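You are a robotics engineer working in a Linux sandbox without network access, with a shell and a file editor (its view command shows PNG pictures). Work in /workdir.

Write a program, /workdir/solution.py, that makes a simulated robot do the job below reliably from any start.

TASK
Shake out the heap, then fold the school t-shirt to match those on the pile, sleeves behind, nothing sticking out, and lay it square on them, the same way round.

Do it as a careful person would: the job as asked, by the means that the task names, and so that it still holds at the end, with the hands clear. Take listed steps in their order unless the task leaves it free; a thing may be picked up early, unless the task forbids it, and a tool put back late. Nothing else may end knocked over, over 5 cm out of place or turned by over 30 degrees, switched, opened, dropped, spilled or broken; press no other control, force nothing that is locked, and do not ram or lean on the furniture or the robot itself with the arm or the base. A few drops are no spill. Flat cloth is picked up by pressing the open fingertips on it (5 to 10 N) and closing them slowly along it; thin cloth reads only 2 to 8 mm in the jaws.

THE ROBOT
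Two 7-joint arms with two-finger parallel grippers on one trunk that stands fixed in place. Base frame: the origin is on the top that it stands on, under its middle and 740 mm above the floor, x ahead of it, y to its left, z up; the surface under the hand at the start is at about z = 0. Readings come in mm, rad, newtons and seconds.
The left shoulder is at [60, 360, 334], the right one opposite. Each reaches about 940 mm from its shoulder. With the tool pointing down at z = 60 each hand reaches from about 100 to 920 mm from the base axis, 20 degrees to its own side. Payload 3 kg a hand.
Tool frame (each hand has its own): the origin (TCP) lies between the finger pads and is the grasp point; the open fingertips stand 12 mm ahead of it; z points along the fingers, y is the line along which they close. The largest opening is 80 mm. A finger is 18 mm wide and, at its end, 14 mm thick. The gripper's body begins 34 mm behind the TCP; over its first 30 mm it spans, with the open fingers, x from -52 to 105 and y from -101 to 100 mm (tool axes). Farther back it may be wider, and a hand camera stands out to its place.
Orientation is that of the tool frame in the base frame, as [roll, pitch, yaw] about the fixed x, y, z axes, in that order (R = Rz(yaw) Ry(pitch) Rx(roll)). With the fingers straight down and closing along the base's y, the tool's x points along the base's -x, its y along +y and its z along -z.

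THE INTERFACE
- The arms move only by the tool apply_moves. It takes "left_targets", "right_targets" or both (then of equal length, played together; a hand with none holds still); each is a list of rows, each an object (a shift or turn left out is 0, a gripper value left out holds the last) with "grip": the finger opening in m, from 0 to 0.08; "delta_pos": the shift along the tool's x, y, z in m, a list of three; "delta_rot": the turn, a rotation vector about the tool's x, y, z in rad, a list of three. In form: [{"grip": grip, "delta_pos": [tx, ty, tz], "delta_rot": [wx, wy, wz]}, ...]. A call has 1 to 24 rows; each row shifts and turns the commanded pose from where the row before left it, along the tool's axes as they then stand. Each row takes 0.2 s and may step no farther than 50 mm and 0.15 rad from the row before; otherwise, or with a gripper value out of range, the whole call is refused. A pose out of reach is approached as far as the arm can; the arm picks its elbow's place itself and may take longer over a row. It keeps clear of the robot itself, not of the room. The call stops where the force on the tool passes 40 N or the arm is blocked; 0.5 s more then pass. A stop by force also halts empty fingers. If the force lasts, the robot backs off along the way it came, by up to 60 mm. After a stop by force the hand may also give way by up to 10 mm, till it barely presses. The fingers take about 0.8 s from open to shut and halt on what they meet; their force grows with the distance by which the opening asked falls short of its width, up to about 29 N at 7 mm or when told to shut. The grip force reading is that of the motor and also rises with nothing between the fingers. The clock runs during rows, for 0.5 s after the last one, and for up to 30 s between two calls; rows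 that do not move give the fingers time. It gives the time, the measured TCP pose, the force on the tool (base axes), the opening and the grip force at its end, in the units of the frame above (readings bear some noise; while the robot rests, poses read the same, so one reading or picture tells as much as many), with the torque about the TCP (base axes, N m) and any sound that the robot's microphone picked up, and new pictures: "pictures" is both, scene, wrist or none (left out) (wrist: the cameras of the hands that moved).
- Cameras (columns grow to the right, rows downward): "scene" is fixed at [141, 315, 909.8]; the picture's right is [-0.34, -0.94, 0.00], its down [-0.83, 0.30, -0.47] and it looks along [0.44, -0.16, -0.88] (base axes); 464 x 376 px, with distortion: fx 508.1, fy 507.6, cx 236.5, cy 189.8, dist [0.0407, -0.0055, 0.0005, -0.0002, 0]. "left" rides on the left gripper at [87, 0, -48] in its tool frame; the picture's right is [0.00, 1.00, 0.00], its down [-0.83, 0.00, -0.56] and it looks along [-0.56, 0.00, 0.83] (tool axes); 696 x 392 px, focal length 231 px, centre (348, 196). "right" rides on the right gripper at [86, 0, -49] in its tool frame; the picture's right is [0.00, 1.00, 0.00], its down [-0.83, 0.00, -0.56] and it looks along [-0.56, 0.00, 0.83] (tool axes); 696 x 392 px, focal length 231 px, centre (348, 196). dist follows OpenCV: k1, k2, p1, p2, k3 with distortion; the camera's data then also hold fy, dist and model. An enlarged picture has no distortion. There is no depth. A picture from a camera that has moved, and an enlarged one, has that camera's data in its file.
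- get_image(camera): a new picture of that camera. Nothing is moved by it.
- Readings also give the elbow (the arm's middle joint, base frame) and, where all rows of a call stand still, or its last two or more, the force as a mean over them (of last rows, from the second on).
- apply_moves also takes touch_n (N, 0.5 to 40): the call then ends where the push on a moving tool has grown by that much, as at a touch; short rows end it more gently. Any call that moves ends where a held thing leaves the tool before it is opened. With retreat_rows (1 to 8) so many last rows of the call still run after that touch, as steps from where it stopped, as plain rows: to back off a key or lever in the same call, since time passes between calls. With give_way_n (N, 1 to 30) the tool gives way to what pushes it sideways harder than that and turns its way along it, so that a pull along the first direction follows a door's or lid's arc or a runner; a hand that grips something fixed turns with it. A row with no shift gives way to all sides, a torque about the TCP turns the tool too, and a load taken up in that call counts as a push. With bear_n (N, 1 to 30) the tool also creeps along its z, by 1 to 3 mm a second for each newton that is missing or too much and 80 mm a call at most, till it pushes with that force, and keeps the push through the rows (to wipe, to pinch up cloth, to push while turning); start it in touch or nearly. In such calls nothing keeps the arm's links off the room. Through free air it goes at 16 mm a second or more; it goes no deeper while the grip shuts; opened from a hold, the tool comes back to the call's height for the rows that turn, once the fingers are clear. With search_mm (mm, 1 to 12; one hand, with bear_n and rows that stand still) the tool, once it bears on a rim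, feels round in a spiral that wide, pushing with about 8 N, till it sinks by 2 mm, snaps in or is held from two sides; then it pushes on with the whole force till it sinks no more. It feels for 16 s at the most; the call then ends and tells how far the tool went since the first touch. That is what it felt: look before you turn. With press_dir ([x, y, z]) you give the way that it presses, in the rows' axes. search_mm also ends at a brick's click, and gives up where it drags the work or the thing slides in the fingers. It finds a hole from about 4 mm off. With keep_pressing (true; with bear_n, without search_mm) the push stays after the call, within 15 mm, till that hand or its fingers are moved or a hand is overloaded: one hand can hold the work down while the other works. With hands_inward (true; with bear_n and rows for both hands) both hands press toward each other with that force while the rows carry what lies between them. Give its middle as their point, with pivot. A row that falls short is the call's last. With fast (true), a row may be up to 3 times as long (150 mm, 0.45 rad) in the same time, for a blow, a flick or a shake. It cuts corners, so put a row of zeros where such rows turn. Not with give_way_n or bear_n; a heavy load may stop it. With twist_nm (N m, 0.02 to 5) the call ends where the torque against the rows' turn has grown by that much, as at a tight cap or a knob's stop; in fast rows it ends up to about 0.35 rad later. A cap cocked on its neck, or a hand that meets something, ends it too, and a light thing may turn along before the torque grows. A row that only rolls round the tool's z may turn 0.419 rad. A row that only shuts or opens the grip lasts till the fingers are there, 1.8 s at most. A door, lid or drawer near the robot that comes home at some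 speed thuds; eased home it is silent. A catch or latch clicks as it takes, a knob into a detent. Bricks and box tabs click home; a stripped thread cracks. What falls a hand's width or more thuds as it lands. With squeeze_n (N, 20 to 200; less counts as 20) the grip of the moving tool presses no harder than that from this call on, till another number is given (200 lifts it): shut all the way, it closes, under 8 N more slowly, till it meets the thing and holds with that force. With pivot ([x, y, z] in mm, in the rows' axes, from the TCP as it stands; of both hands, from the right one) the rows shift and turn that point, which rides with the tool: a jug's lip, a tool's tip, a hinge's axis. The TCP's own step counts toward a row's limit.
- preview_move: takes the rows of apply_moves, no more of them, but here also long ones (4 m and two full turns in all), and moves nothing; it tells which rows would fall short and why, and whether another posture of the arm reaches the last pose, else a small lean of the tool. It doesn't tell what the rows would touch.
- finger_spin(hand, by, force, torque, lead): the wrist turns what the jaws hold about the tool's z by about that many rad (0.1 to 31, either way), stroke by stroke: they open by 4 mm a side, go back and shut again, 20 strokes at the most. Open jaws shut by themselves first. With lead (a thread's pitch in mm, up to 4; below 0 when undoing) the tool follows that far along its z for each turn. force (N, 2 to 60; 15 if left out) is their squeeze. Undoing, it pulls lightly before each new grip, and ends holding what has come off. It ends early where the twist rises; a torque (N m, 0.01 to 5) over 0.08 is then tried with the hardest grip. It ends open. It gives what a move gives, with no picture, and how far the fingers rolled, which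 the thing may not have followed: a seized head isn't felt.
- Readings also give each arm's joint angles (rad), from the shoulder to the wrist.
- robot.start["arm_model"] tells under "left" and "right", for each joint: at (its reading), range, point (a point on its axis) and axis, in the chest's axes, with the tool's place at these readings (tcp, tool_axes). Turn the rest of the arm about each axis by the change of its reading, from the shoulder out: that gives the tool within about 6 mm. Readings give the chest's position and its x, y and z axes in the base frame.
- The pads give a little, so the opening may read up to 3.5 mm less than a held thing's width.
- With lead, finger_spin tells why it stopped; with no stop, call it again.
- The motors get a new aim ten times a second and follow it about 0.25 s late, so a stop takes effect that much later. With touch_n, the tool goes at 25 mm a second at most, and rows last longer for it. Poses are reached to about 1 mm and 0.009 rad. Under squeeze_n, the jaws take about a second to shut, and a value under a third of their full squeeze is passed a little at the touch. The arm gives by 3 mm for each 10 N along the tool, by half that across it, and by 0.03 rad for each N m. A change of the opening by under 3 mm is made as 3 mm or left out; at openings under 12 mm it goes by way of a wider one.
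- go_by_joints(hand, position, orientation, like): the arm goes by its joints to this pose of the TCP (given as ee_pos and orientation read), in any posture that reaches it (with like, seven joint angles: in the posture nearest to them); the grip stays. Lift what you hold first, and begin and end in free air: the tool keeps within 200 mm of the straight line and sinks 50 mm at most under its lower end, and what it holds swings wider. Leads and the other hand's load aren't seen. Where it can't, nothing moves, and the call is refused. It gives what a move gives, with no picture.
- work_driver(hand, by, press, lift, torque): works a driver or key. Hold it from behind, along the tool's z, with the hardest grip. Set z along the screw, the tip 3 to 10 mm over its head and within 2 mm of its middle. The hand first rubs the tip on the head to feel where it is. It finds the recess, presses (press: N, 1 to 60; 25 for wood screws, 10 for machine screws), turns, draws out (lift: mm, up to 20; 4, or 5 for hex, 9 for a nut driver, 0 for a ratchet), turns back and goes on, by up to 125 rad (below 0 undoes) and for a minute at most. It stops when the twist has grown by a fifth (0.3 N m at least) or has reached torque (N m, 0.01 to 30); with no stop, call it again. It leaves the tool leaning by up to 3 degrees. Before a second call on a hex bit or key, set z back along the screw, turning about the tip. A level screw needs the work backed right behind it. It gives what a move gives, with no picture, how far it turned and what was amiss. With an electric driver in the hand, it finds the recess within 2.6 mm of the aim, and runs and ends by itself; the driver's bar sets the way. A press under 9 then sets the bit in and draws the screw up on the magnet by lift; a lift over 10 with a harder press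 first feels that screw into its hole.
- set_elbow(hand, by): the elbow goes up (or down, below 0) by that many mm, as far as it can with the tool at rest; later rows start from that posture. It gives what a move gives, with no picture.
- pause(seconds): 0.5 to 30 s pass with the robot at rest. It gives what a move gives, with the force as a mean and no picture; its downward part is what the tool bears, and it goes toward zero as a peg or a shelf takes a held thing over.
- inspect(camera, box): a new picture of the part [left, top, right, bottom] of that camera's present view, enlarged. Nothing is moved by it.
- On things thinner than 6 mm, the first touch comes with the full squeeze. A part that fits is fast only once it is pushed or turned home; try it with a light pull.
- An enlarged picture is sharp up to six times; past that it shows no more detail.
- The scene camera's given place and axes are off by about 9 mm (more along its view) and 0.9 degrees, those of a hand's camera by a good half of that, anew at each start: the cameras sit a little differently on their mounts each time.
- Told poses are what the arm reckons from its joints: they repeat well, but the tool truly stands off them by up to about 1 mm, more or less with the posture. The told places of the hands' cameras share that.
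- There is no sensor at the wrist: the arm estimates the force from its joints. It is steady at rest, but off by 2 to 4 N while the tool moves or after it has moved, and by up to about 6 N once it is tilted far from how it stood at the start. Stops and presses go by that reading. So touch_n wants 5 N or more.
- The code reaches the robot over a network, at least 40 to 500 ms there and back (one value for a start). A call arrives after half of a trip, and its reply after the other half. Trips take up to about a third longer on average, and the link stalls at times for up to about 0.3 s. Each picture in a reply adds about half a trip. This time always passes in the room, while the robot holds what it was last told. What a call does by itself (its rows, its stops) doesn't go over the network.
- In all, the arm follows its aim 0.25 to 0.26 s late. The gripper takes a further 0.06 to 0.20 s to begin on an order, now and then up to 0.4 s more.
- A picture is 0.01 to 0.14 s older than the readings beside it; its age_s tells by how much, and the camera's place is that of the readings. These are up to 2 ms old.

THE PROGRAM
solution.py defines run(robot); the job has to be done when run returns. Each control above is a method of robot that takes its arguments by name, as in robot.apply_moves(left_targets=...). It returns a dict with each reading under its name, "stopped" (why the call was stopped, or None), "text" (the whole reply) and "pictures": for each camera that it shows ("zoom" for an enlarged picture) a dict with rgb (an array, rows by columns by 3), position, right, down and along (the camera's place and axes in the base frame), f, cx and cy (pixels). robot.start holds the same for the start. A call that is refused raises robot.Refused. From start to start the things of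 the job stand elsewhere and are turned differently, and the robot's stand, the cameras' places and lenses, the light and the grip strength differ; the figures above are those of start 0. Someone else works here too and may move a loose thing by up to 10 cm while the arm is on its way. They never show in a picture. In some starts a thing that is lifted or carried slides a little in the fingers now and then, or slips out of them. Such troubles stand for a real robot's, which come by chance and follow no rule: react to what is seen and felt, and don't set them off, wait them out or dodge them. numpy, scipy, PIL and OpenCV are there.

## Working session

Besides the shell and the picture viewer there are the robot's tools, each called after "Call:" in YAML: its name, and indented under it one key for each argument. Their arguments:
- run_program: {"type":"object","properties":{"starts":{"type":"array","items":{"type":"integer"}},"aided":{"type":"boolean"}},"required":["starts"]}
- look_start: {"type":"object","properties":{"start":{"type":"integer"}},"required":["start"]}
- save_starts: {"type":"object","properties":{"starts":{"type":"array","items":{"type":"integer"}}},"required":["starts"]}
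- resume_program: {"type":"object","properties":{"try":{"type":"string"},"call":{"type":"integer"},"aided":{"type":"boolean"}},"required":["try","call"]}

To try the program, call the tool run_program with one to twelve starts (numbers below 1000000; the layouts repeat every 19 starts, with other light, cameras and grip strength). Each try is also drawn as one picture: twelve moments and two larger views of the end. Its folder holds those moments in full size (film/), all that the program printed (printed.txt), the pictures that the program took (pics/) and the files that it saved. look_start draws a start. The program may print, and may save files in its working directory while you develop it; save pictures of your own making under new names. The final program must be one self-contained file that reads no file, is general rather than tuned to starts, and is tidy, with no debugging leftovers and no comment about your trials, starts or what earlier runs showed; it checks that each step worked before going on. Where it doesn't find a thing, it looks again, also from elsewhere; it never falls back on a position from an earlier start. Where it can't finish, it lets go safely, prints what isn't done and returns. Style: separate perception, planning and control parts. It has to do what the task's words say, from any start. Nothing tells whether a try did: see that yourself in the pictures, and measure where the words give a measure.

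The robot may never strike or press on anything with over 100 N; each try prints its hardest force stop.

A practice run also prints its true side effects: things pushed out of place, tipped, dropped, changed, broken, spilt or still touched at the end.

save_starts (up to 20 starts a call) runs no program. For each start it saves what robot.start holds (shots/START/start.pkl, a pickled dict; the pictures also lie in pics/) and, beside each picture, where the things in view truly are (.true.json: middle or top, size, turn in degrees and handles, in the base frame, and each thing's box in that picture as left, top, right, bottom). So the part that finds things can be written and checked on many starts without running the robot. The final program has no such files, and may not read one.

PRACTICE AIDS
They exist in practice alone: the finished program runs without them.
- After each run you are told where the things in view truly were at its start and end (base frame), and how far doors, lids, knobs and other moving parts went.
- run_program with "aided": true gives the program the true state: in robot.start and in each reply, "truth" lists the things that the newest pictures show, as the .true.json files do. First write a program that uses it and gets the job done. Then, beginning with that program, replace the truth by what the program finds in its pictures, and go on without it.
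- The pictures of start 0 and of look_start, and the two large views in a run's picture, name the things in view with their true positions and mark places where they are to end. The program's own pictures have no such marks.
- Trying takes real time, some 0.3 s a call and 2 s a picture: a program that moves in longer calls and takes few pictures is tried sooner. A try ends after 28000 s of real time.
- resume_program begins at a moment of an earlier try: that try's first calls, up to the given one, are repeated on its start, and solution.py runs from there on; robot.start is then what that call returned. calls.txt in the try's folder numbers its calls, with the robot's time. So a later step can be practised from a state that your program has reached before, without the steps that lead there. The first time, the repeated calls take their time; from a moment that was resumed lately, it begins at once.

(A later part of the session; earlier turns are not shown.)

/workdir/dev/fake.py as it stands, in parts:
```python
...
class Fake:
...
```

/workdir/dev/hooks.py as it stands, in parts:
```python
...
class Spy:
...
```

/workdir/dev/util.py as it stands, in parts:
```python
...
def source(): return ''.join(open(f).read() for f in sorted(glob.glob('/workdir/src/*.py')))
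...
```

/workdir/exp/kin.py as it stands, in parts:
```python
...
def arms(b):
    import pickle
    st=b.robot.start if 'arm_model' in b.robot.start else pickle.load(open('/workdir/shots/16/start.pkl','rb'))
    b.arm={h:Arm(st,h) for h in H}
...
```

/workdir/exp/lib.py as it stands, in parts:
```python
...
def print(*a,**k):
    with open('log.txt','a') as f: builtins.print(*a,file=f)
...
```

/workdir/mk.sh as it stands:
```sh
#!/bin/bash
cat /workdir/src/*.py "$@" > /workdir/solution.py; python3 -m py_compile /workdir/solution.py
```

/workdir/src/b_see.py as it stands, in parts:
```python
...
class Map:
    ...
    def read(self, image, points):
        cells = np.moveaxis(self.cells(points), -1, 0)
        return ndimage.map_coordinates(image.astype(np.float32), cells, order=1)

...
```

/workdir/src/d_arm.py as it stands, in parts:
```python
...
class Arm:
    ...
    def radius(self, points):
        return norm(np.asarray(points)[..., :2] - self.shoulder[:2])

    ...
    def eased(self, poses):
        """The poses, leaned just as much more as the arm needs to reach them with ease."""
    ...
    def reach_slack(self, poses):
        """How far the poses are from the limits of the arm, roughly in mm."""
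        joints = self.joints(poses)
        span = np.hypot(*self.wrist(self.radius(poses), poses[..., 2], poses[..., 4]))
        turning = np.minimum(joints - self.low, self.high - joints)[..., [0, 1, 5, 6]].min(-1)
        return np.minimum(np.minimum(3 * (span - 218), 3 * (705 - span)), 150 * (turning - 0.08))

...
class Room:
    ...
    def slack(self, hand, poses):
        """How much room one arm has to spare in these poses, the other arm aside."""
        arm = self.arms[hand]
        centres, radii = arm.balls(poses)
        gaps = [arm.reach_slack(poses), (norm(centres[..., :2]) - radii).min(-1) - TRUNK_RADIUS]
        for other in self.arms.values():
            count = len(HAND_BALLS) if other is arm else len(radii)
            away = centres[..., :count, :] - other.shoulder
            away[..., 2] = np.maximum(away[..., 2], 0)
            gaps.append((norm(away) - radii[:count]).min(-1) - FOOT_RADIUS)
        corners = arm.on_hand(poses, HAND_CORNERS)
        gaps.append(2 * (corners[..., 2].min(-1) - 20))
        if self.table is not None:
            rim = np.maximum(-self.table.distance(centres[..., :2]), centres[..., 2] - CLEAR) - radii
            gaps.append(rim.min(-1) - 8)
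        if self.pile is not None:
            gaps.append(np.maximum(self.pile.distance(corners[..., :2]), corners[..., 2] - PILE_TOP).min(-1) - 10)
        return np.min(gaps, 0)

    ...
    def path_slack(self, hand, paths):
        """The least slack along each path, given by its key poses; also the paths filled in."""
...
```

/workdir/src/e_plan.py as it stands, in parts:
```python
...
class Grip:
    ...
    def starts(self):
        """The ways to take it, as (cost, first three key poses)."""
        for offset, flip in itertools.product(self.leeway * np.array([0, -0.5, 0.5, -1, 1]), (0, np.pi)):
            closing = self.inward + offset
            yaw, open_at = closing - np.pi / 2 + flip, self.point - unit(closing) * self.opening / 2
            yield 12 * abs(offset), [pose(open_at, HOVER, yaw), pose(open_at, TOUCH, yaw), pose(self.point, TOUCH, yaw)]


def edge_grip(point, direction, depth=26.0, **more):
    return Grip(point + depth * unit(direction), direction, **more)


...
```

```bash
cd /workdir; cat dev/fake.py dev/util.py tmp/t.py
```

```text
# kinematic stand-in for offline checks of planning and control
class Fake:
    class Refused(Exception): pass
    def __init__(s,k=16):
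        s.start=pickle.load(open(f'/workdir/shots/{k}/start.pkl','rb')); s.r=dict(s.start); s.r['text']=''; s.A={h:Arm(s.start,h) for h in HANDS}
    def apply_moves(s,**kw):
        r=dict(s.r)
        for h in HANDS:
            rows=kw.get(h+'_targets')
            if rows is None: continue
            assert 1<=len(rows)<=24
            p=np.array(r[h+'_ee_pos'],float); R=Rotation.from_euler('xyz',r[h+'_orientation']).as_matrix(); m=3 if kw.get('fast') else 1
            for row in rows:
                d=np.array(row.get('delta_pos',[0,0,0])); w=np.array(row.get('delta_rot',[0,0,0.])); assert norm(d)<=.05*m and norm(w)<=.15*m,(d,w)
                p=p+R@d*1000; R=R@Rotation.from_rotvec(w).as_matrix()
                if 'grip' in row: r[h+'_grip_width']=max(3,row['grip']*1000)
            r[h+'_ee_pos']=list(p); r[h+'_orientation']=list(Rotation.from_matrix(R).as_euler('xyz')); r[h+'_joint angles']=[0]*7
        r['time']+=0.5+0.2*max(len(kw.get(h+'_targets',[])) for h in HANDS); s.r=r; return r
import cv2,json,glob,numpy as np,sys,os,pickle,time
np.set_printoptions(precision=1, suppress=True, linewidth=170)
def load(f):
    d=json.load(open(f[:-4]+'.json')); p={k:np.array(v) for k,v in d.items() if k in('position','right','down','along','f','cx','cy')}; p['rgb']=cv2.imread(f)[...,::-1]; return p
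def source(): return ''.join(open(f).read() for f in sorted(glob.glob('/workdir/src/*.py')))
def show(rgb): return np.ascontiguousarray(np.clip(rgb,0,255).astype('u1')[::-1,::-1,::-1])
def px(plan,pts):
    c=plan.cells(pts); n=2*plan.half/plan.step
    return np.round(n-c[...,::-1]).astype(np.int32)
def sheet(ims,cols,scale=1,f='/workdir/tmp/m.png'):
    ims=[cv2.resize(i,None,fx=scale,fy=scale,interpolation=cv2.INTER_AREA) for i in ims]
    h=max(i.shape[0] for i in ims); w=max(i.shape[1] for i in ims); out=[]
    for i in ims:
        c=np.zeros((h,w,3),np.uint8); c[:i.shape[0],:i.shape[1]]=i; out.append(c)
    while len(out)%cols: out.append(out[0]*0)
    cv2.imwrite(f,np.vstack([np.hstack(out[i:i+cols]) for i in range(0,len(out),cols)]))
exec(open('/workdir/dev/util.py').read()); exec(source()); exec(open('dev/hooks.py').read()); exec(open('dev/fake.py').read())
log=print
job=Job(Spy(Fake())); room=job.room
room.table=Box.between(Frame(np.zeros(2),0),[-130,-560],[660,560]); room.pile=Box(Frame(np.array([300.,-305]),-0.25),np.array([220,185.]))
job.hands.travel(plan_look(room,np.array([420,480]))[1])
t=time.time(); pl=plan_trail(room,edge_grip(np.array([500,400.]),2.2)); print(pl,time.time()-t); job.trail(pl[1])
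job.hands.travel(plan_look(room,job.where)[1])
t=time.time(); pl=plan_spread(room,[edge_grip(np.array([420,380.]),-1.5),edge_grip(np.array([400,-100.]),1.5)]); print(pl,time.time()-t); job.spread(*pl,most=470)
t=time.time(); pl=plan_spread(room,[edge_grip(np.array([290,180.]),-.8),edge_grip(np.array([280,-140.]),.8)]); print(pl,time.time()-t)
```

```bash
cd /workdir; cat > tmp/t2.py <<'E'
exec(open('/workdir/dev/util.py').read()); exec(source()); exec(open('dev/hooks.py').read()); exec(open('dev/fake.py').read())
log=print
job=Job(Spy(Fake())); room=job.room
room.table=Box.between(Frame(np.zeros(2),0),[-130,-560],[660,560]); room.pile=Box(Frame(np.array([300.,-305]),-0.25),np.array([220,185.]))
for hand,g in (('left',edge_grip(np.array([290,180.]),-.8)),('right',edge_grip(np.array([280,-140.]),.8))):
    arm=room.arms[hand]
    for c,k in g.starts():
        s,d=room.path_slack(hand,np.array([k]))
        print(hand,round(c),k[1],s,arm.radius(k[1]).round(),d[0,:,4].round(2).tolist(),room.slack(hand,d[0]), arm.reach_slack(d[0]).min())
arm=room.arms['left']
print(arm.length,arm.offset,arm.upper,arm.fore,arm.low,arm.high)
for r in range(150,340,20): print(r,[arm.eased(arm.at(0,r,z))[4].round(2) for z in (15,30,60,100,130,200,300,400)])
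E
python3 tmp/t2.py
```

```text
left 0 [294.2 175.7  15.   -2.4   0. ] [44.1] 298.0 [0.15, 0.15, 0.06, 0.0, 0.0, 0.0, 0.0] [72.1 74.7 44.1 57.7 58.  58.  58. ] 44.12836926774952
left 0 [294.2 175.7  15.    0.8   0. ] [44.1] 298.0 [0.15, 0.15, 0.06, 0.0, 0.0, 0.0, 0.0] [72.1 74.7 44.1 57.7 58.  58.  58. ] 44.12836926774952
left 5 [300.9 180.   15.   -2.8   0. ] [35.9] 300.0 [0.15, 0.12, 0.03, 0.0, 0.0, 0.0, 0.0] [80.1 63.8 35.9 58.  58.  58.  58. ] 35.88045056109212
left 5 [300.9 180.   15.    0.4   0. ] [35.9] 300.0 [0.15, 0.12, 0.03, 0.0, 0.0, 0.0, 0.0] [80.1 63.8 35.9 58.  58.  58.  58. ] 35.88045056109212
left 5 [289.7 169.1  15.   -2.    0. ] [46.] 298.0 [0.15, 0.15, 0.06, 0.0, 0.0, 0.0, 0.0] [74.  76.6 46.  57.9 58.  58.  58. ] 45.9648570295945
left 5 [289.7 169.1  15.    1.2   0. ] [19.8] 298.0 [0.15, 0.15, 0.06, 0.0, 0.0, 0.0, 0.0] [19.8 19.8 19.8 19.8 20.8 21.7 22.6] 19.821037710970245
left 10 [308.7 181.3  15.   -3.2   0. ] [36.2] 306.0 [0.12, 0.09, 0.0, 0.0, 0.0, 0.0, 0.0] [76.9 61.7 36.2 58.  58.  58.  58. ] 36.2001031172432
left 10 [308.7 181.3  15.   -0.    0. ] [36.2] 306.0 [0.12, 0.09, 0.0, 0.0, 0.0, 0.0, 0.0] [76.9 61.7 36.2 58.  58.  58.  58. ] 36.2001031172432
left 10 [288.1 161.3  15.   -1.6   0. ] [41.] 302.0 [0.15, 0.12, 0.03, 0.0, 0.0, 0.0, 0.0] [85.5 69.2 41.  58.  58.  58.  58. ] 41.021033547679224
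left 10 [288.1 161.3  15.    1.6   0. ] [-43.7] 302.0 [0.15, 0.12, 0.03, 0.0, 0.0, 0.0, 0.0] [-43.7 -43.7 -43.7 -43.7 -41.5 -39.4 -37.4] -43.65200145275817
right 0 [ 284.2 -135.7   15.    -0.8    0. ] [-9.] 317.0 [0.06, 0.06, 0.0, 0.0, 0.0, 0.0, 0.0] [66.  65.6 29.3 -9.  -9.  -9.  -9. ] 63.93304110249722
right 0 [ 284.2 -135.7   15.     2.4    0. ] [-11.] 317.0 [0.06, 0.06, 0.0, 0.0, 0.0, 0.0, 0.0] [ 71.4  64.   27.3 -11.  -10.5  -9.   -9. ] 63.93304110249722
right 5 [ 279.7 -129.1   15.    -1.2    0. ] [-9.] 319.0 [0.06, 0.03, 0.0, 0.0, 0.0, 0.0, 0.0] [ 2.4  2.4  2.4 -3.6 -9.  -9.  -9. ] 2.3670542032480193
right 5 [ 279.7 -129.1   15.     2.     0. ] [-11.] 319.0 [0.06, 0.03, 0.0, 0.0, 0.0, 0.0, 0.0] [ 76.1  63.6  27.3 -11.  -11.  -11.  -11. ] 63.64352940204569
right 5 [ 290.9 -140.    15.    -0.4    0. ] [-9.] 319.0 [0.06, 0.03, 0.0, 0.0, 0.0, 0.0, 0.0] [76.8 64.3 29.3 -9.  -9.  -9.  -9. ] 64.29487064075184
right 5 [ 290.9 -140.    15.     2.8    0. ] [-9.] 319.0 [0.06, 0.03, 0.0, 0.0, 0.0, 0.0, 0.0] [76.8 64.3 27.3 -9.  -9.  -9.  -9. ] 64.29487064075184
right 10 [ 278.1 -121.3   15.    -1.6    0. ] [-53.7] 323.0 [0.03, 0.03, 0.0, 0.0, 0.0, 0.0, 0.0] [-47.1 -47.1 -47.1 -47.1 -49.4 -51.6 -53.7] -53.69352561419786
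right 10 [ 278.1 -121.3   15.     1.6    0. ] [-11.] 323.0 [0.03, 0.03, 0.0, 0.0, 0.0, 0.0, 0.0] [ 70.8  66.6  27.3 -11.  -11.  -11.  -11. ] 65.86345249023442
right 10 [ 298.7 -141.3   15.     0.     0. ] [-9.] 324.0 [0.03, 0.0, 0.0, 0.0, 0.0, 0.0, 0.0] [72.  61.1 27.3 -9.  -9.  -9.  -9. ] 61.09194590454618
right 10 [ 298.7 -141.3   15.     3.2    0. ] [-9.] 324.0 [0.03, 0.0, 0.0, 0.0, 0.0, 0.0, 0.0] [72.  61.1 29.3 -9.  -9.  -9.  -9. ] 61.09194590454618
207.00055000008805 88.00558811174815 326.5963096386069 392.81426211839306 [-2.9 -1.7 -2.9  0.1 -2.9 -0.6 -3.6] [2.9 1.7 2.9 3.  2.9 3.1 2.1]
150 [np.float64(0.63), np.float64(0.66), np.float64(0.75), np.float64(0.81), np.float64(0.84), np.float64(0.78), np.float64(0.42), np.float64(0.42)]
170 [np.float64(0.54), np.float64(0.6), np.float64(0.66), np.float64(0.72), np.float64(0.72), np.float64(0.66), np.float64(0.33), np.float64(0.33)]
190 [np.float64(0.48), np.float64(0.51), np.float64(0.57), np.float64(0.63), np.float64(0.63), np.float64(0.57), np.float64(0.24), np.float64(0.24)]
210 [np.float64(0.39), np.float64(0.42), np.float64(0.48), np.float64(0.54), np.float64(0.54), np.float64(0.48), np.float64(0.18), np.float64(0.15)]
230 [np.float64(0.27), np.float64(0.33), np.float64(0.39), np.float64(0.45), np.float64(0.45), np.float64(0.39), np.float64(0.09), np.float64(0.06)]
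250 [np.float64(0.18), np.float64(0.24), np.float64(0.3), np.float64(0.36), np.float64(0.36), np.float64(0.3), np.float64(0.03), np.float64(0.0)]
270 [np.float64(0.06), np.float64(0.12), np.float64(0.21), np.float64(0.27), np.float64(0.27), np.float64(0.21), np.float64(0.0), np.float64(0.0)]
290 [np.float64(0.0), np.float64(0.03), np.float64(0.12), np.float64(0.18), np.float64(0.18), np.float64(0.12), np.float64(0.0), np.float64(0.0)]
310 [np.float64(0.0), np.float64(0.0), np.float64(0.0), np.float64(0.09), np.float64(0.09), np.float64(0.03), np.float64(0.0), np.float64(0.0)]
330 [np.float64(0.0), np.float64(0.0), np.float64(0.0), np.float64(0.0), np.float64(0.0), np.float64(0.0), np.float64(0.0), np.float64(0.0)]
```

```bash
cd /workdir; sed -i 's/corners\[..., 2\] - PILE_TOP).min(-1) - 10)/corners[..., 2] - PILE_TOP).min(-1) + 2)/' src/d_arm.py; grep -n "PILE_TOP" src/d_arm.py; python3 tmp/t.py | tail -30; ./mk.sh dev/hooks.py dev/collect.py
```

```text
147:            gaps.append(np.maximum(self.pile.distance(corners[..., :2]), corners[..., 2] - PILE_TOP).min(-1) + 2)
       [ 588.6, -240. ,   24. ,   -0. ,    0. ],
       [ 588.6, -240. ,  134. ,   -0. ,    0. ]])}, Frame(origin=array([588.6, -20. ]), angle=np.float64(1.1102230246251565e-16))) 0.18865418434143066
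#12 apply  t=32/0 l:[420 374 130] F[0 0 0] w39.99999999999995 q3,5=0.0,0.0 r:[400 -94 130] F[0 0 0] w40.00000000000001 q3,5=0.0,0.0 
#13 apply  t=34/0 l:[420 374  21] F[0 0 0] w39.99999999999995 q3,5=0.0,0.0 r:[400 -94  21] F[0 0 0] w40.00000000000001 q3,5=0.0,0.0 
#14 apply ['bear_n'] t=36/0 l:[422 354  21] F[0 0 0] w3 q3,5=0.0,0.0 r:[402 -74  21] F[0 0 0] w3 q3,5=0.0,0.0 
#15 apply  t=39/0 l:[296 194 470] F[0 0 0] w3 q3,5=0.0,0.0 r:[ 296 -234  470] F[0 0 0] w3 q3,5=0.0,0.0 
#16 apply ['touch_n'] t=40/0 l:[296 215 470] F[0 0 0] w3 q3,5=0.0,0.0 r:[ 296 -255  470] F[0 0 0] w3 q3,5=0.0,0.0 
#17 apply  t=41/0 l:[139 201 470] F[0 0 0] w3 q3,5=0.0,0.0 r:[ 139 -241  470] F[0 0 0] w3 q3,5=0.0,0.0 
#18 apply  t=45/0 l:[589 201  24] F[0 0 0] w3 q3,5=0.0,0.0 r:[ 589 -241   24] F[0 0 0] w3 q3,5=0.0,0.0 
#19 apply  t=45/0 l:[589 201  24] F[0 0 0] w36.0 q3,5=0.0,0.0 r:[ 589 -241   24] F[0 0 0] w36.0 q3,5=0.0,0.0 
#20 apply  t=47/0 l:[589 201 130] F[0 0 0] w36.0 q3,5=0.0,0.0 r:[ 589 -241  130] F[0 0 0] w36.0 q3,5=0.0,0.0 
({'left': array([[294.2, 175.7, 130. ,   0.8,   0. ],
       [294.2, 175.7,  15. ,   0.8,   0. ],
       [308.1, 161.3,  15. ,   0.8,   0. ],
       [308.1, 161.3, 110. ,   0.8,   0. ],
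       [304.5, 149.4, 270. ,   0.5,   0. ],
       [300.3, 135.4, 400. ,   0.3,   0. ],
       [296.1, 121.4, 470. ,   0. ,   0. ],
       [138.6, 200. , 470. ,   0. ,   0. ],
       [588.6, 200. ,  24. ,   0. ,   0. ],
       [588.6, 200. , 134. ,   0. ,   0. ]]), 'right': array([[ 284.2, -135.7,  130. ,   -0.8,    0. ],
       [ 284.2, -135.7,   15. ,   -0.8,    0. ],
       [ 298.1, -121.3,   15. ,   -0.8,    0. ],
       [ 298.1, -121.3,  110. ,   -0.8,    0. ],
       [ 297.5, -133.4,  270. ,   -0.5,    0. ],
       [ 296.8, -147.4,  400. ,   -0.3,    0. ],
       [ 296.1, -161.4,  470. ,    0. ,    0. ],
       [ 138.6, -240. ,  470. ,    0. ,    0. ],
       [ 588.6, -240. ,   24. ,    0. ,    0. ],
       [ 588.6, -240. ,  134. ,    0. ,    0. ]])}, Frame(origin=array([588.6, -20. ]), angle=np.float64(1.1102230246251565e-16))) 0.17854547500610352
```

Call:
run_program:
  starts: [0,2,3,4,5,6,7,8,9,10,12,13]
  aided: true

```text
start 0: the program ran to its end; ended at 239 s after 106 calls; force stops 0; side effects: none; picture: runs/025_start0/film.png
truly, at the start (base frame, mm): blue school t-shirt middle [548.0, 330.0, 32.0], its own corners (two of the hem, then the upper outer ends) [[473.0, 358.0, 1.0], [543.0, 336.0, 1.0], [553.0, 220.0, 1.0], [528.0, 423.0, 1.0]], the middle of its top edge [615.0, 276.0, 5.0], 21% lying open; dial middle [800.0, -140.0, 208.0], turned to 0.0 degrees (shut 0.0, open 355.0); kitchen timer middle [800.0, -140.0, 177.0], turned 0.0 degrees; empty can middle [970.0, -100.0, 219.0], turned 0.0 degrees
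truly, at the end (base frame, mm): blue school t-shirt middle [527.0, -3.0, 5.0], its own corners (two of the hem, then the upper outer ends) [[634.0, 255.0, 15.0], [471.0, 31.0, 2.0], [638.0, -226.0, 7.0], [320.0, 121.0, 9.0]], the middle of its top edge [407.0, -128.0, 2.0], 71% lying open; folded school t-shirt middle [316.0, -461.0, 39.0], turned -98.0 degrees; folded school t-shirt middle [315.0, -463.0, 18.0], turned -101.0 degrees; laundry board middle [314.0, -458.0, 4.0], turned -100.0 degrees; dial middle [800.0, -140.0, 208.0], turned to 0.0 degrees (shut 0.0, open 355.0); kitchen timer middle [800.0, -140.0, 177.0], turned 0.0 degrees
truly, parts that move: dial turns from 0 (shut) to 355 (open) degrees: 0 at the start, 0 to 0 on the way, 0 at the end; gadget drawer slides from 0 (shut) to 390 (open) mm: 0 at the start, 0 to 0 on the way, 0 at the end; tub drawer slides from 0 (shut) to 390 (open) mm: 0 at the start, 0 to 0 on the way, 0 at the end

start 2: the program crashed; ended at 70 s after 40 calls; force stops 0; side effects: none; picture: runs/025_start2/film.png
truly, at the start (base frame, mm): blue school t-shirt middle [411.0, 501.0, 32.0], its own corners (two of the hem, then the upper outer ends) [[340.0, 465.0, 1.0], [403.0, 501.0, 1.0], [496.0, 430.0, 1.0], [330.0, 549.0, 1.0]], the middle of its top edge [497.0, 514.0, 5.0], 20% lying open; dial middle [750.0, 10.0, 208.0], turned to 0.0 degrees (shut 0.0, open 355.0); kitchen timer middle [750.0, 10.0, 177.0], turned 0.0 degrees; empty can middle [920.0, 50.0, 219.0], turned 0.0 degrees; kitchen scale middle [780.0, -250.0, 169.0], turned 0.0 degrees; kitchen scale tare button middle [835.0, -336.0, 179.0], slid to -0.0 (shut 0.0, open 2.0); gadget drawer middle [910.0, -95.0, -4.0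], slid to 0.0 (shut 0.0, open 390.0)
truly, at the end (base frame, mm): blue school t-shirt middle [395.0, 50.0, 9.0], its own corners (two of the hem, then the upper outer ends) [[401.0, 335.0, 4.0], [418.0, 53.0, 16.0], [245.0, -143.0, 15.0], [420.0, 68.0, 1.0]], the middle of its top edge [482.0, -114.0, 9.0], 50% lying open
truly, parts that move: dial turns from 0 (shut) to 355 (open) degrees: 0 at the start, 0 to 0 on the way, 0 at the end; kitchen scale tare button slides from 0 (shut) to 2 (open) mm: -0 at the start, -0 to -0 on the way, -0 at the end; gadget drawer slides from 0 (shut) to 390 (open) mm: 0 at the start, 0 to 0 on the way, 0 at the end
Traceback (most recent call last):
  File "solution.py", line 942, in run
    p=job.look(); keep('v08',p,spy,last=last)
  File "solution.py", line 840, in look
    self.hands.travel(goal, dict.fromkeys(HANDS, 80))
    ~~~~~~~~~~~~~~~~~^^^^^^^^^^^^^^^^^^^^^^^^^^^^^^^^
  File "solution.py", line 732, in travel
    self.follow(self.room.route(self.poses(), goal), opening=opening)
                ~~~~~~~~~~~~~~~^^^^^^^^^^^^^^^^^^^^
  File "solution.py", line 487, in route
    raise Trouble("no clear way for the arms")
<run_path>.Trouble: no clear way for the arms

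start 3: the program ran to its end; ended at 233 s after 105 calls; force stops 0; side effects: none; picture: runs/025_start3/film.png
truly, at the start (base frame, mm): blue school t-shirt middle [470.0, 476.0, 32.0], its own corners (two of the hem, then the upper outer ends) [[391.0, 471.0, 1.0], [463.0, 480.0, 1.0], [521.0, 379.0, 1.0], [414.0, 552.0, 1.0]], the middle of its top edge [554.0, 455.0, 5.0], 21% lying open; dial middle [750.0, 10.0, 208.0], turned to 0.0 degrees (shut 0.0, open 355.0); kitchen timer middle [750.0, 10.0, 177.0], turned 0.0 degrees; empty can middle [920.0, 50.0, 219.0], turned 0.0 degrees
truly, at the end (base frame, mm): blue school t-shirt middle [376.0, 95.0, 12.0], its own corners (two of the hem, then the upper outer ends) [[406.0, -123.0, 4.0], [371.0, 71.0, 2.0], [354.0, 367.0, 10.0], [369.0, -97.0, 6.0]], the middle of its top edge [282.0, 145.0, 4.0], 41% lying open; dial middle [750.0, 10.0, 208.0], turned to 0.0 degrees (shut 0.0, open 355.0)
truly, parts that move: dial turns from 0 (shut) to 355 (open) degrees: 0 at the start, 0 to 0 on the way, 0 at the end

start 4: the program ran to its end; ended at 207 s after 101 calls; force stops 1, the hardest at 40 N; side effects: none; picture: runs/025_start4/film.png
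truly, at the start (base frame, mm): blue school t-shirt middle [471.0, 475.0, 32.0], its own corners (two of the hem, then the upper outer ends) [[393.0, 460.0, 1.0], [464.0, 478.0, 1.0], [534.0, 385.0, 1.0], [406.0, 544.0, 1.0]], the middle of its top edge [557.0, 465.0, 5.0], 21% lying open; dial middle [750.0, 10.0, 208.0], turned to 0.0 degrees (shut 0.0, open 355.0); kitchen timer middle [750.0, 10.0, 177.0], turned 0.0 degrees; empty can middle [920.0, 50.0, 219.0], turned 0.0 degrees; kitchen scale middle [780.0, -250.0, 169.0], turned 0.0 degrees
truly, at the end (base frame, mm): blue school t-shirt middle [499.0, -36.0, 7.0], its own corners (two of the hem, then the upper outer ends) [[597.0, -297.0, 10.0], [460.0, -88.0, 2.0], [594.0, 205.0, 3.0], [310.0, -156.0, 17.0]], the middle of its top edge [386.0, 91.0, 2.0], 64% lying open; dial middle [750.0, 10.0, 208.0], turned to 0.0 degrees (shut 0.0, open 355.0); kitchen timer middle [750.0, 10.0, 177.0], turned 0.0 degrees
truly, parts that move: dial turns from 0 (shut) to 355 (open) degrees: 0 at the start, 0 to 0 on the way, 0 at the end; gadget drawer slides from 0 (shut) to 390 (open) mm: 0 at the start, 0 to 0 on the way, 0 at the end

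start 5: the program ran to its end; ended at 194 s after 89 calls; force stops 0; side effects: none; picture: runs/025_start5/film.png
truly, at the start (base frame, mm): blue school t-shirt middle [471.0, 402.0, 32.0], its own corners (two of the hem, then the upper outer ends) [[399.0, 368.0, 1.0], [463.0, 402.0, 1.0], [553.0, 328.0, 1.0], [391.0, 453.0, 1.0]], the middle of its top edge [557.0, 412.0, 5.0], 20% lying open; dial middle [800.0, -90.0, 208.0], turned to 0.0 degrees (shut 0.0, open 355.0); kitchen timer middle [800.0, -90.0, 177.0], turned 0.0 degrees; empty can middle [970.0, -50.0, 219.0], turned 0.0 degrees
truly, at the end (base frame, mm): blue school t-shirt middle [408.0, 2.0, 10.0], its own corners (two of the hem, then the upper outer ends) [[399.0, 286.0, 18.0], [371.0, 46.0, 2.0], [350.0, -219.0, 8.0], [418.0, 5.0, 1.0]], the middle of its top edge [507.0, -146.0, 1.0], 52% lying open
truly, parts that move: dial turns from 0 (shut) to 355 (open) degrees: 0 at the start, 0 to 0 on the way, 0 at the end; gadget drawer slides from 0 (shut) to 390 (open) mm: 0 at the start, 0 to 0 on the way, 0 at the end; tub drawer slides from 0 (shut) to 390 (open) mm: 0 at the start, 0 to 0 on the way, 0 at the end

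start 6: the program crashed; ended at 65 s after 42 calls; force stops 0; side effects: none; picture: runs/025_start6/film.png
truly, at the start (base frame, mm): blue school t-shirt middle [551.0, 421.0, 32.0], its own corners (two of the hem, then the upper outer ends) [[474.0, 437.0, 1.0], [546.0, 426.0, 1.0], [574.0, 313.0, 1.0], [518.0, 509.0, 1.0]], the middle of its top edge [627.0, 378.0, 5.0], 21% lying open; dial middle [800.0, -90.0, 208.0], turned to 0.0 degrees (shut 0.0, open 355.0); kitchen timer middle [800.0, -90.0, 177.0], turned 0.0 degrees
truly, at the end (base frame, mm): blue school t-shirt middle [556.0, -29.0, 6.0], its own corners (two of the hem, then the upper outer ends) [[360.0, 122.0, 2.0], [372.0, -194.0, 11.0], [599.0, -241.0, 5.0], [647.0, 210.0, 4.0]], the middle of its top edge [548.0, -9.0, 2.0], 68% lying open; kitchen timer middle [800.0, -90.0, 177.0], turned 0.0 degrees; dial middle [800.0, -90.0, 208.0], turned to 0.0 degrees (shut 0.0, open 355.0); folded school t-shirt middle [355.0, -395.0, 39.0], turned -82.0 degrees; laundry board middle [357.0, -382.0, 4.0], turned -80.0 degrees; folded school t-shirt middle [357.0, -382.0, 18.0], turned -83.0 degrees
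truly, parts that move: dial turns from 0 (shut) to 355 (open) degrees: 0 at the start, 0 to 0 on the way, 0 at the end; tub drawer slides from 0 (shut) to 390 (open) mm: 0 at the start, 0 to 0 on the way, 0 at the end
Traceback (most recent call last):
  File "solution.py", line 942, in run
    p=job.look(); keep('v08',p,spy,last=last)
  File "solution.py", line 840, in look
    self.hands.travel(goal, dict.fromkeys(HANDS, 80))
    ~~~~~~~~~~~~~~~~~^^^^^^^^^^^^^^^^^^^^^^^^^^^^^^^^
  File "solution.py", line 732, in travel
    self.follow(self.room.route(self.poses(), goal), opening=opening)
                ~~~~~~~~~~~~~~~^^^^^^^^^^^^^^^^^^^^
  File "solution.py", line 487, in route
    raise Trouble("no clear way for the arms")
<run_path>.Trouble: no clear way for the arms

start 7: the program crashed; ended at 57 s after 36 calls; force stops 0; side effects: none; picture: runs/025_start7/film.png
truly, at the start (base frame, mm): blue school t-shirt middle [474.0, 452.0, 32.0], its own corners (two of the hem, then the upper outer ends) [[396.0, 439.0, 1.0], [467.0, 455.0, 1.0], [533.0, 358.0, 1.0], [412.0, 523.0, 1.0]], the middle of its top edge [560.0, 437.0, 5.0], 20% lying open; dial middle [750.0, -40.0, 208.0], turned to 0.0 degrees (shut 0.0, open 355.0); kitchen timer middle [750.0, -40.0, 177.0], turned 0.0 degrees; empty can middle [920.0, 0.0, 219.0], turned 0.0 degrees
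truly, at the end (base frame, mm): blue school t-shirt middle [409.0, 124.0, 15.0], its own corners (two of the hem, then the upper outer ends) [[387.0, -98.0, 2.0], [352.0, 27.0, 18.0], [421.0, 328.0, 21.0], [429.0, 4.0, 5.0]], the middle of its top edge [512.0, 198.0, 3.0], 42% lying open
truly, parts that move: dial turns from 0 (shut) to 355 (open) degrees: 0 at the start, 0 to 0 on the way, 0 at the end
Traceback (most recent call last):
  File "solution.py", line 942, in run
    p=job.look(); keep('v08',p,spy,last=last)
  File "solution.py", line 840, in look
    self.hands.travel(goal, dict.fromkeys(HANDS, 80))
    ~~~~~~~~~~~~~~~~~^^^^^^^^^^^^^^^^^^^^^^^^^^^^^^^^
  File "solution.py", line 732, in travel
    self.follow(self.room.route(self.poses(), goal), opening=opening)
                ~~~~~~~~~~~~~~~^^^^^^^^^^^^^^^^^^^^
  File "solution.py", line 487, in route
    raise Trouble("no clear way for the arms")
<run_path>.Trouble: no clear way for the arms

start 8: the program ran to its end; ended at 232 s after 107 calls; force stops 0; side effects: none; picture: runs/025_start8/film.png
truly, at the start (base frame, mm): blue school t-shirt middle [502.0, 271.0, 32.0], its own corners (two of the hem, then the upper outer ends) [[423.0, 277.0, 1.0], [496.0, 275.0, 1.0], [538.0, 166.0, 1.0], [459.0, 354.0, 1.0]], the middle of its top edge [582.0, 237.0, 5.0], 21% lying open; dial middle [750.0, -190.0, 208.0], turned to 0.0 degrees (shut 0.0, open 355.0); kitchen timer middle [750.0, -190.0, 177.0], turned 0.0 degrees; empty can middle [920.0, -150.0, 219.0], turned 0.0 degrees
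truly, at the end (base frame, mm): blue school t-shirt middle [413.0, 13.0, 13.0], its own corners (two of the hem, then the upper outer ends) [[384.0, 262.0, 10.0], [428.0, 84.0, 2.0], [381.0, -137.0, 1.0], [410.0, -64.0, 15.0]], the middle of its top edge [444.0, -124.0, 17.0], 43% lying open; dial middle [750.0, -190.0, 208.0], turned to 0.0 degrees (shut 0.0, open 355.0)
truly, parts that move: dial turns from 0 (shut) to 355 (open) degrees: 0 at the start, 0 to 0 on the way, 0 at the end

start 9: the program ran to its end; ended at 230 s after 103 calls; force stops 0; side effects: pile board was pushed out of place; picture: runs/025_start9/film.png
truly, at the start (base frame, mm): blue school t-shirt middle [543.0, 378.0, 32.0], its own corners (two of the hem, then the upper outer ends) [[465.0, 365.0, 1.0], [536.0, 381.0, 1.0], [603.0, 286.0, 1.0], [480.0, 449.0, 1.0]], the middle of its top edge [629.0, 365.0, 5.0], 21% lying open; dial middle [800.0, -90.0, 208.0], turned to 0.0 degrees (shut 0.0, open 355.0); kitchen timer middle [800.0, -90.0, 177.0], turned 0.0 degrees; empty can middle [970.0, -50.0, 219.0], turned 0.0 degrees
truly, at the end (base frame, mm): blue school t-shirt middle [536.0, 0.0, 6.0], its own corners (two of the hem, then the upper outer ends) [[336.0, 158.0, 2.0], [352.0, -135.0, 2.0], [620.0, -245.0, 2.0], [606.0, 243.0, 9.0]], the middle of its top edge [529.0, -1.0, 11.0], 68% lying open; dial middle [800.0, -90.0, 208.0], turned to 0.0 degrees (shut 0.0, open 355.0); folded school t-shirt middle [352.0, -324.0, 39.0], turned -93.0 degrees; kitchen timer middle [800.0, -90.0, 177.0], turned 0.0 degrees; folded school t-shirt middle [352.0, -320.0, 18.0], turned -95.0 degrees; laundry board middle [353.0, -313.0, 4.0], turned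 -94.0 degrees
truly, parts that move: dial turns from 0 (shut) to 355 (open) degrees: 0 at the start, 0 to 0 on the way, 0 at the end; tub drawer slides from 0 (shut) to 390 (open) mm: 0 at the start, 0 to 0 on the way, 0 at the end

start 10: the program ran to its end; ended at 221 s after 99 calls; force stops 1, the hardest at 40 N; side effects: pile board was pushed out of place; picture: runs/025_start10/film.png
truly, at the start (base frame, mm): blue school t-shirt middle [490.0, 439.0, 32.0], its own corners (two of the hem, then the upper outer ends) [[414.0, 462.0, 1.0], [485.0, 444.0, 1.0], [502.0, 329.0, 1.0], [465.0, 530.0, 1.0]], the middle of its top edge [561.0, 388.0, 5.0], 21% lying open; dial middle [800.0, -40.0, 208.0], turned to 0.0 degrees (shut 0.0, open 355.0); kitchen timer middle [800.0, -40.0, 177.0], turned 0.0 degrees
truly, at the end (base frame, mm): blue school t-shirt middle [437.0, -12.0, 9.0], its own corners (two of the hem, then the upper outer ends) [[632.0, 144.0, 21.0], [612.0, -145.0, 8.0], [323.0, -106.0, 23.0], [362.0, 173.0, 1.0]], the middle of its top edge [236.0, -32.0, 2.0], 77% lying open; dial middle [800.0, -40.0, 208.0], turned to 0.0 degrees (shut 0.0, open 355.0); kitchen timer middle [800.0, -40.0, 177.0], turned 0.0 degrees; folded school t-shirt middle [347.0, -260.0, 39.0], turned -103.0 degrees
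truly, parts that move: dial turns from 0 (shut) to 355 (open) degrees: 0 at the start, 0 to 0 on the way, 0 at the end; gadget drawer slides from 0 (shut) to 390 (open) mm: 0 at the start, 0 to 0 on the way, 0 at the end; tub drawer slides from 0 (shut) to 390 (open) mm: 0 at the start, 0 to 0 on the way, 0 at the end

start 12: the program crashed; ended at 51 s after 35 calls; force stops 0; side effects: none; picture: runs/025_start12/film.png
truly, at the start (base frame, mm): blue school t-shirt middle [495.0, 309.0, 32.0], its own corners (two of the hem, then the upper outer ends) [[416.0, 304.0, 1.0], [488.0, 313.0, 1.0], [545.0, 211.0, 1.0], [439.0, 386.0, 1.0]], the middle of its top edge [579.0, 288.0, 5.0], 20% lying open; dial middle [750.0, -190.0, 208.0], turned to 0.0 degrees (shut 0.0, open 355.0)
truly, at the end (base frame, mm): blue school t-shirt middle [406.0, -35.0, 13.0], its own corners (two of the hem, then the upper outer ends) [[362.0, 140.0, 2.0], [398.0, -12.0, 3.0], [366.0, -243.0, 1.0], [463.0, 165.0, 2.0]], the middle of its top edge [408.0, -57.0, 1.0], 39% lying open; folded school t-shirt middle [302.0, -493.0, 39.0], turned -99.0 degrees; folded school t-shirt middle [301.0, -494.0, 18.0], turned -102.0 degrees; laundry board middle [300.0, -489.0, 4.0], turned -101.0 degrees
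truly, parts that move: dial turns from 0 (shut) to 355 (open) degrees: 0 at the start, 0 to 0 on the way, 0 at the end
Traceback (most recent call last):
  File "solution.py", line 942, in run
    p=job.look(); keep('v08',p,spy,last=last)
  File "solution.py", line 840, in look
    self.hands.travel(goal, dict.fromkeys(HANDS, 80))
    ~~~~~~~~~~~~~~~~~^^^^^^^^^^^^^^^^^^^^^^^^^^^^^^^^
  File "solution.py", line 732, in travel
    self.follow(self.room.route(self.poses(), goal), opening=opening)
                ~~~~~~~~~~~~~~~^^^^^^^^^^^^^^^^^^^^
  File "solution.py", line 487, in route
    raise Trouble("no clear way for the arms")
<run_path>.Trouble: no clear way for the arms

start 13: the program crashed; ended at 67 s after 37 calls; force stops 0; side effects: none; picture: runs/025_start13/film.png
truly, at the start (base frame, mm): blue school t-shirt middle [479.0, 456.0, 32.0], its own corners (two of the hem, then the upper outer ends) [[400.0, 466.0, 1.0], [473.0, 461.0, 1.0], [510.0, 351.0, 1.0], [438.0, 542.0, 1.0]], the middle of its top edge [557.0, 419.0, 5.0], 20% lying open; dial middle [750.0, -40.0, 208.0], turned to 0.0 degrees (shut 0.0, open 355.0); kitchen timer middle [750.0, -40.0, 177.0], turned 0.0 degrees; empty can middle [920.0, 0.0, 219.0], turned 0.0 degrees; kitchen scale middle [780.0, -300.0, 169.0], turned 0.0 degrees
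truly, at the end (base frame, mm): blue school t-shirt middle [425.0, 34.0, 15.0], its own corners (two of the hem, then the upper outer ends) [[405.0, 311.0, 8.0], [362.0, 87.0, 4.0], [432.0, -198.0, 13.0], [351.0, 2.0, 1.0]], the middle of its top edge [445.0, -74.0, 13.0], 34% lying open
truly, parts that move: dial turns from 0 (shut) to 355 (open) degrees: 0 at the start, 0 to 0 on the way, 0 at the end
Traceback (most recent call last):
  File "solution.py", line 942, in run
    p=job.look(); keep('v08',p,spy,last=last)
  File "solution.py", line 840, in look
    self.hands.travel(goal, dict.fromkeys(HANDS, 80))
    ~~~~~~~~~~~~~~~~~^^^^^^^^^^^^^^^^^^^^^^^^^^^^^^^^
  File "solution.py", line 732, in travel
    self.follow(self.room.route(self.poses(), goal), opening=opening)
                ~~~~~~~~~~~~~~~^^^^^^^^^^^^^^^^^^^^
  File "solution.py", line 487, in route
    raise Trouble("no clear way for the arms")
<run_path>.Trouble: no clear way for the arms
```

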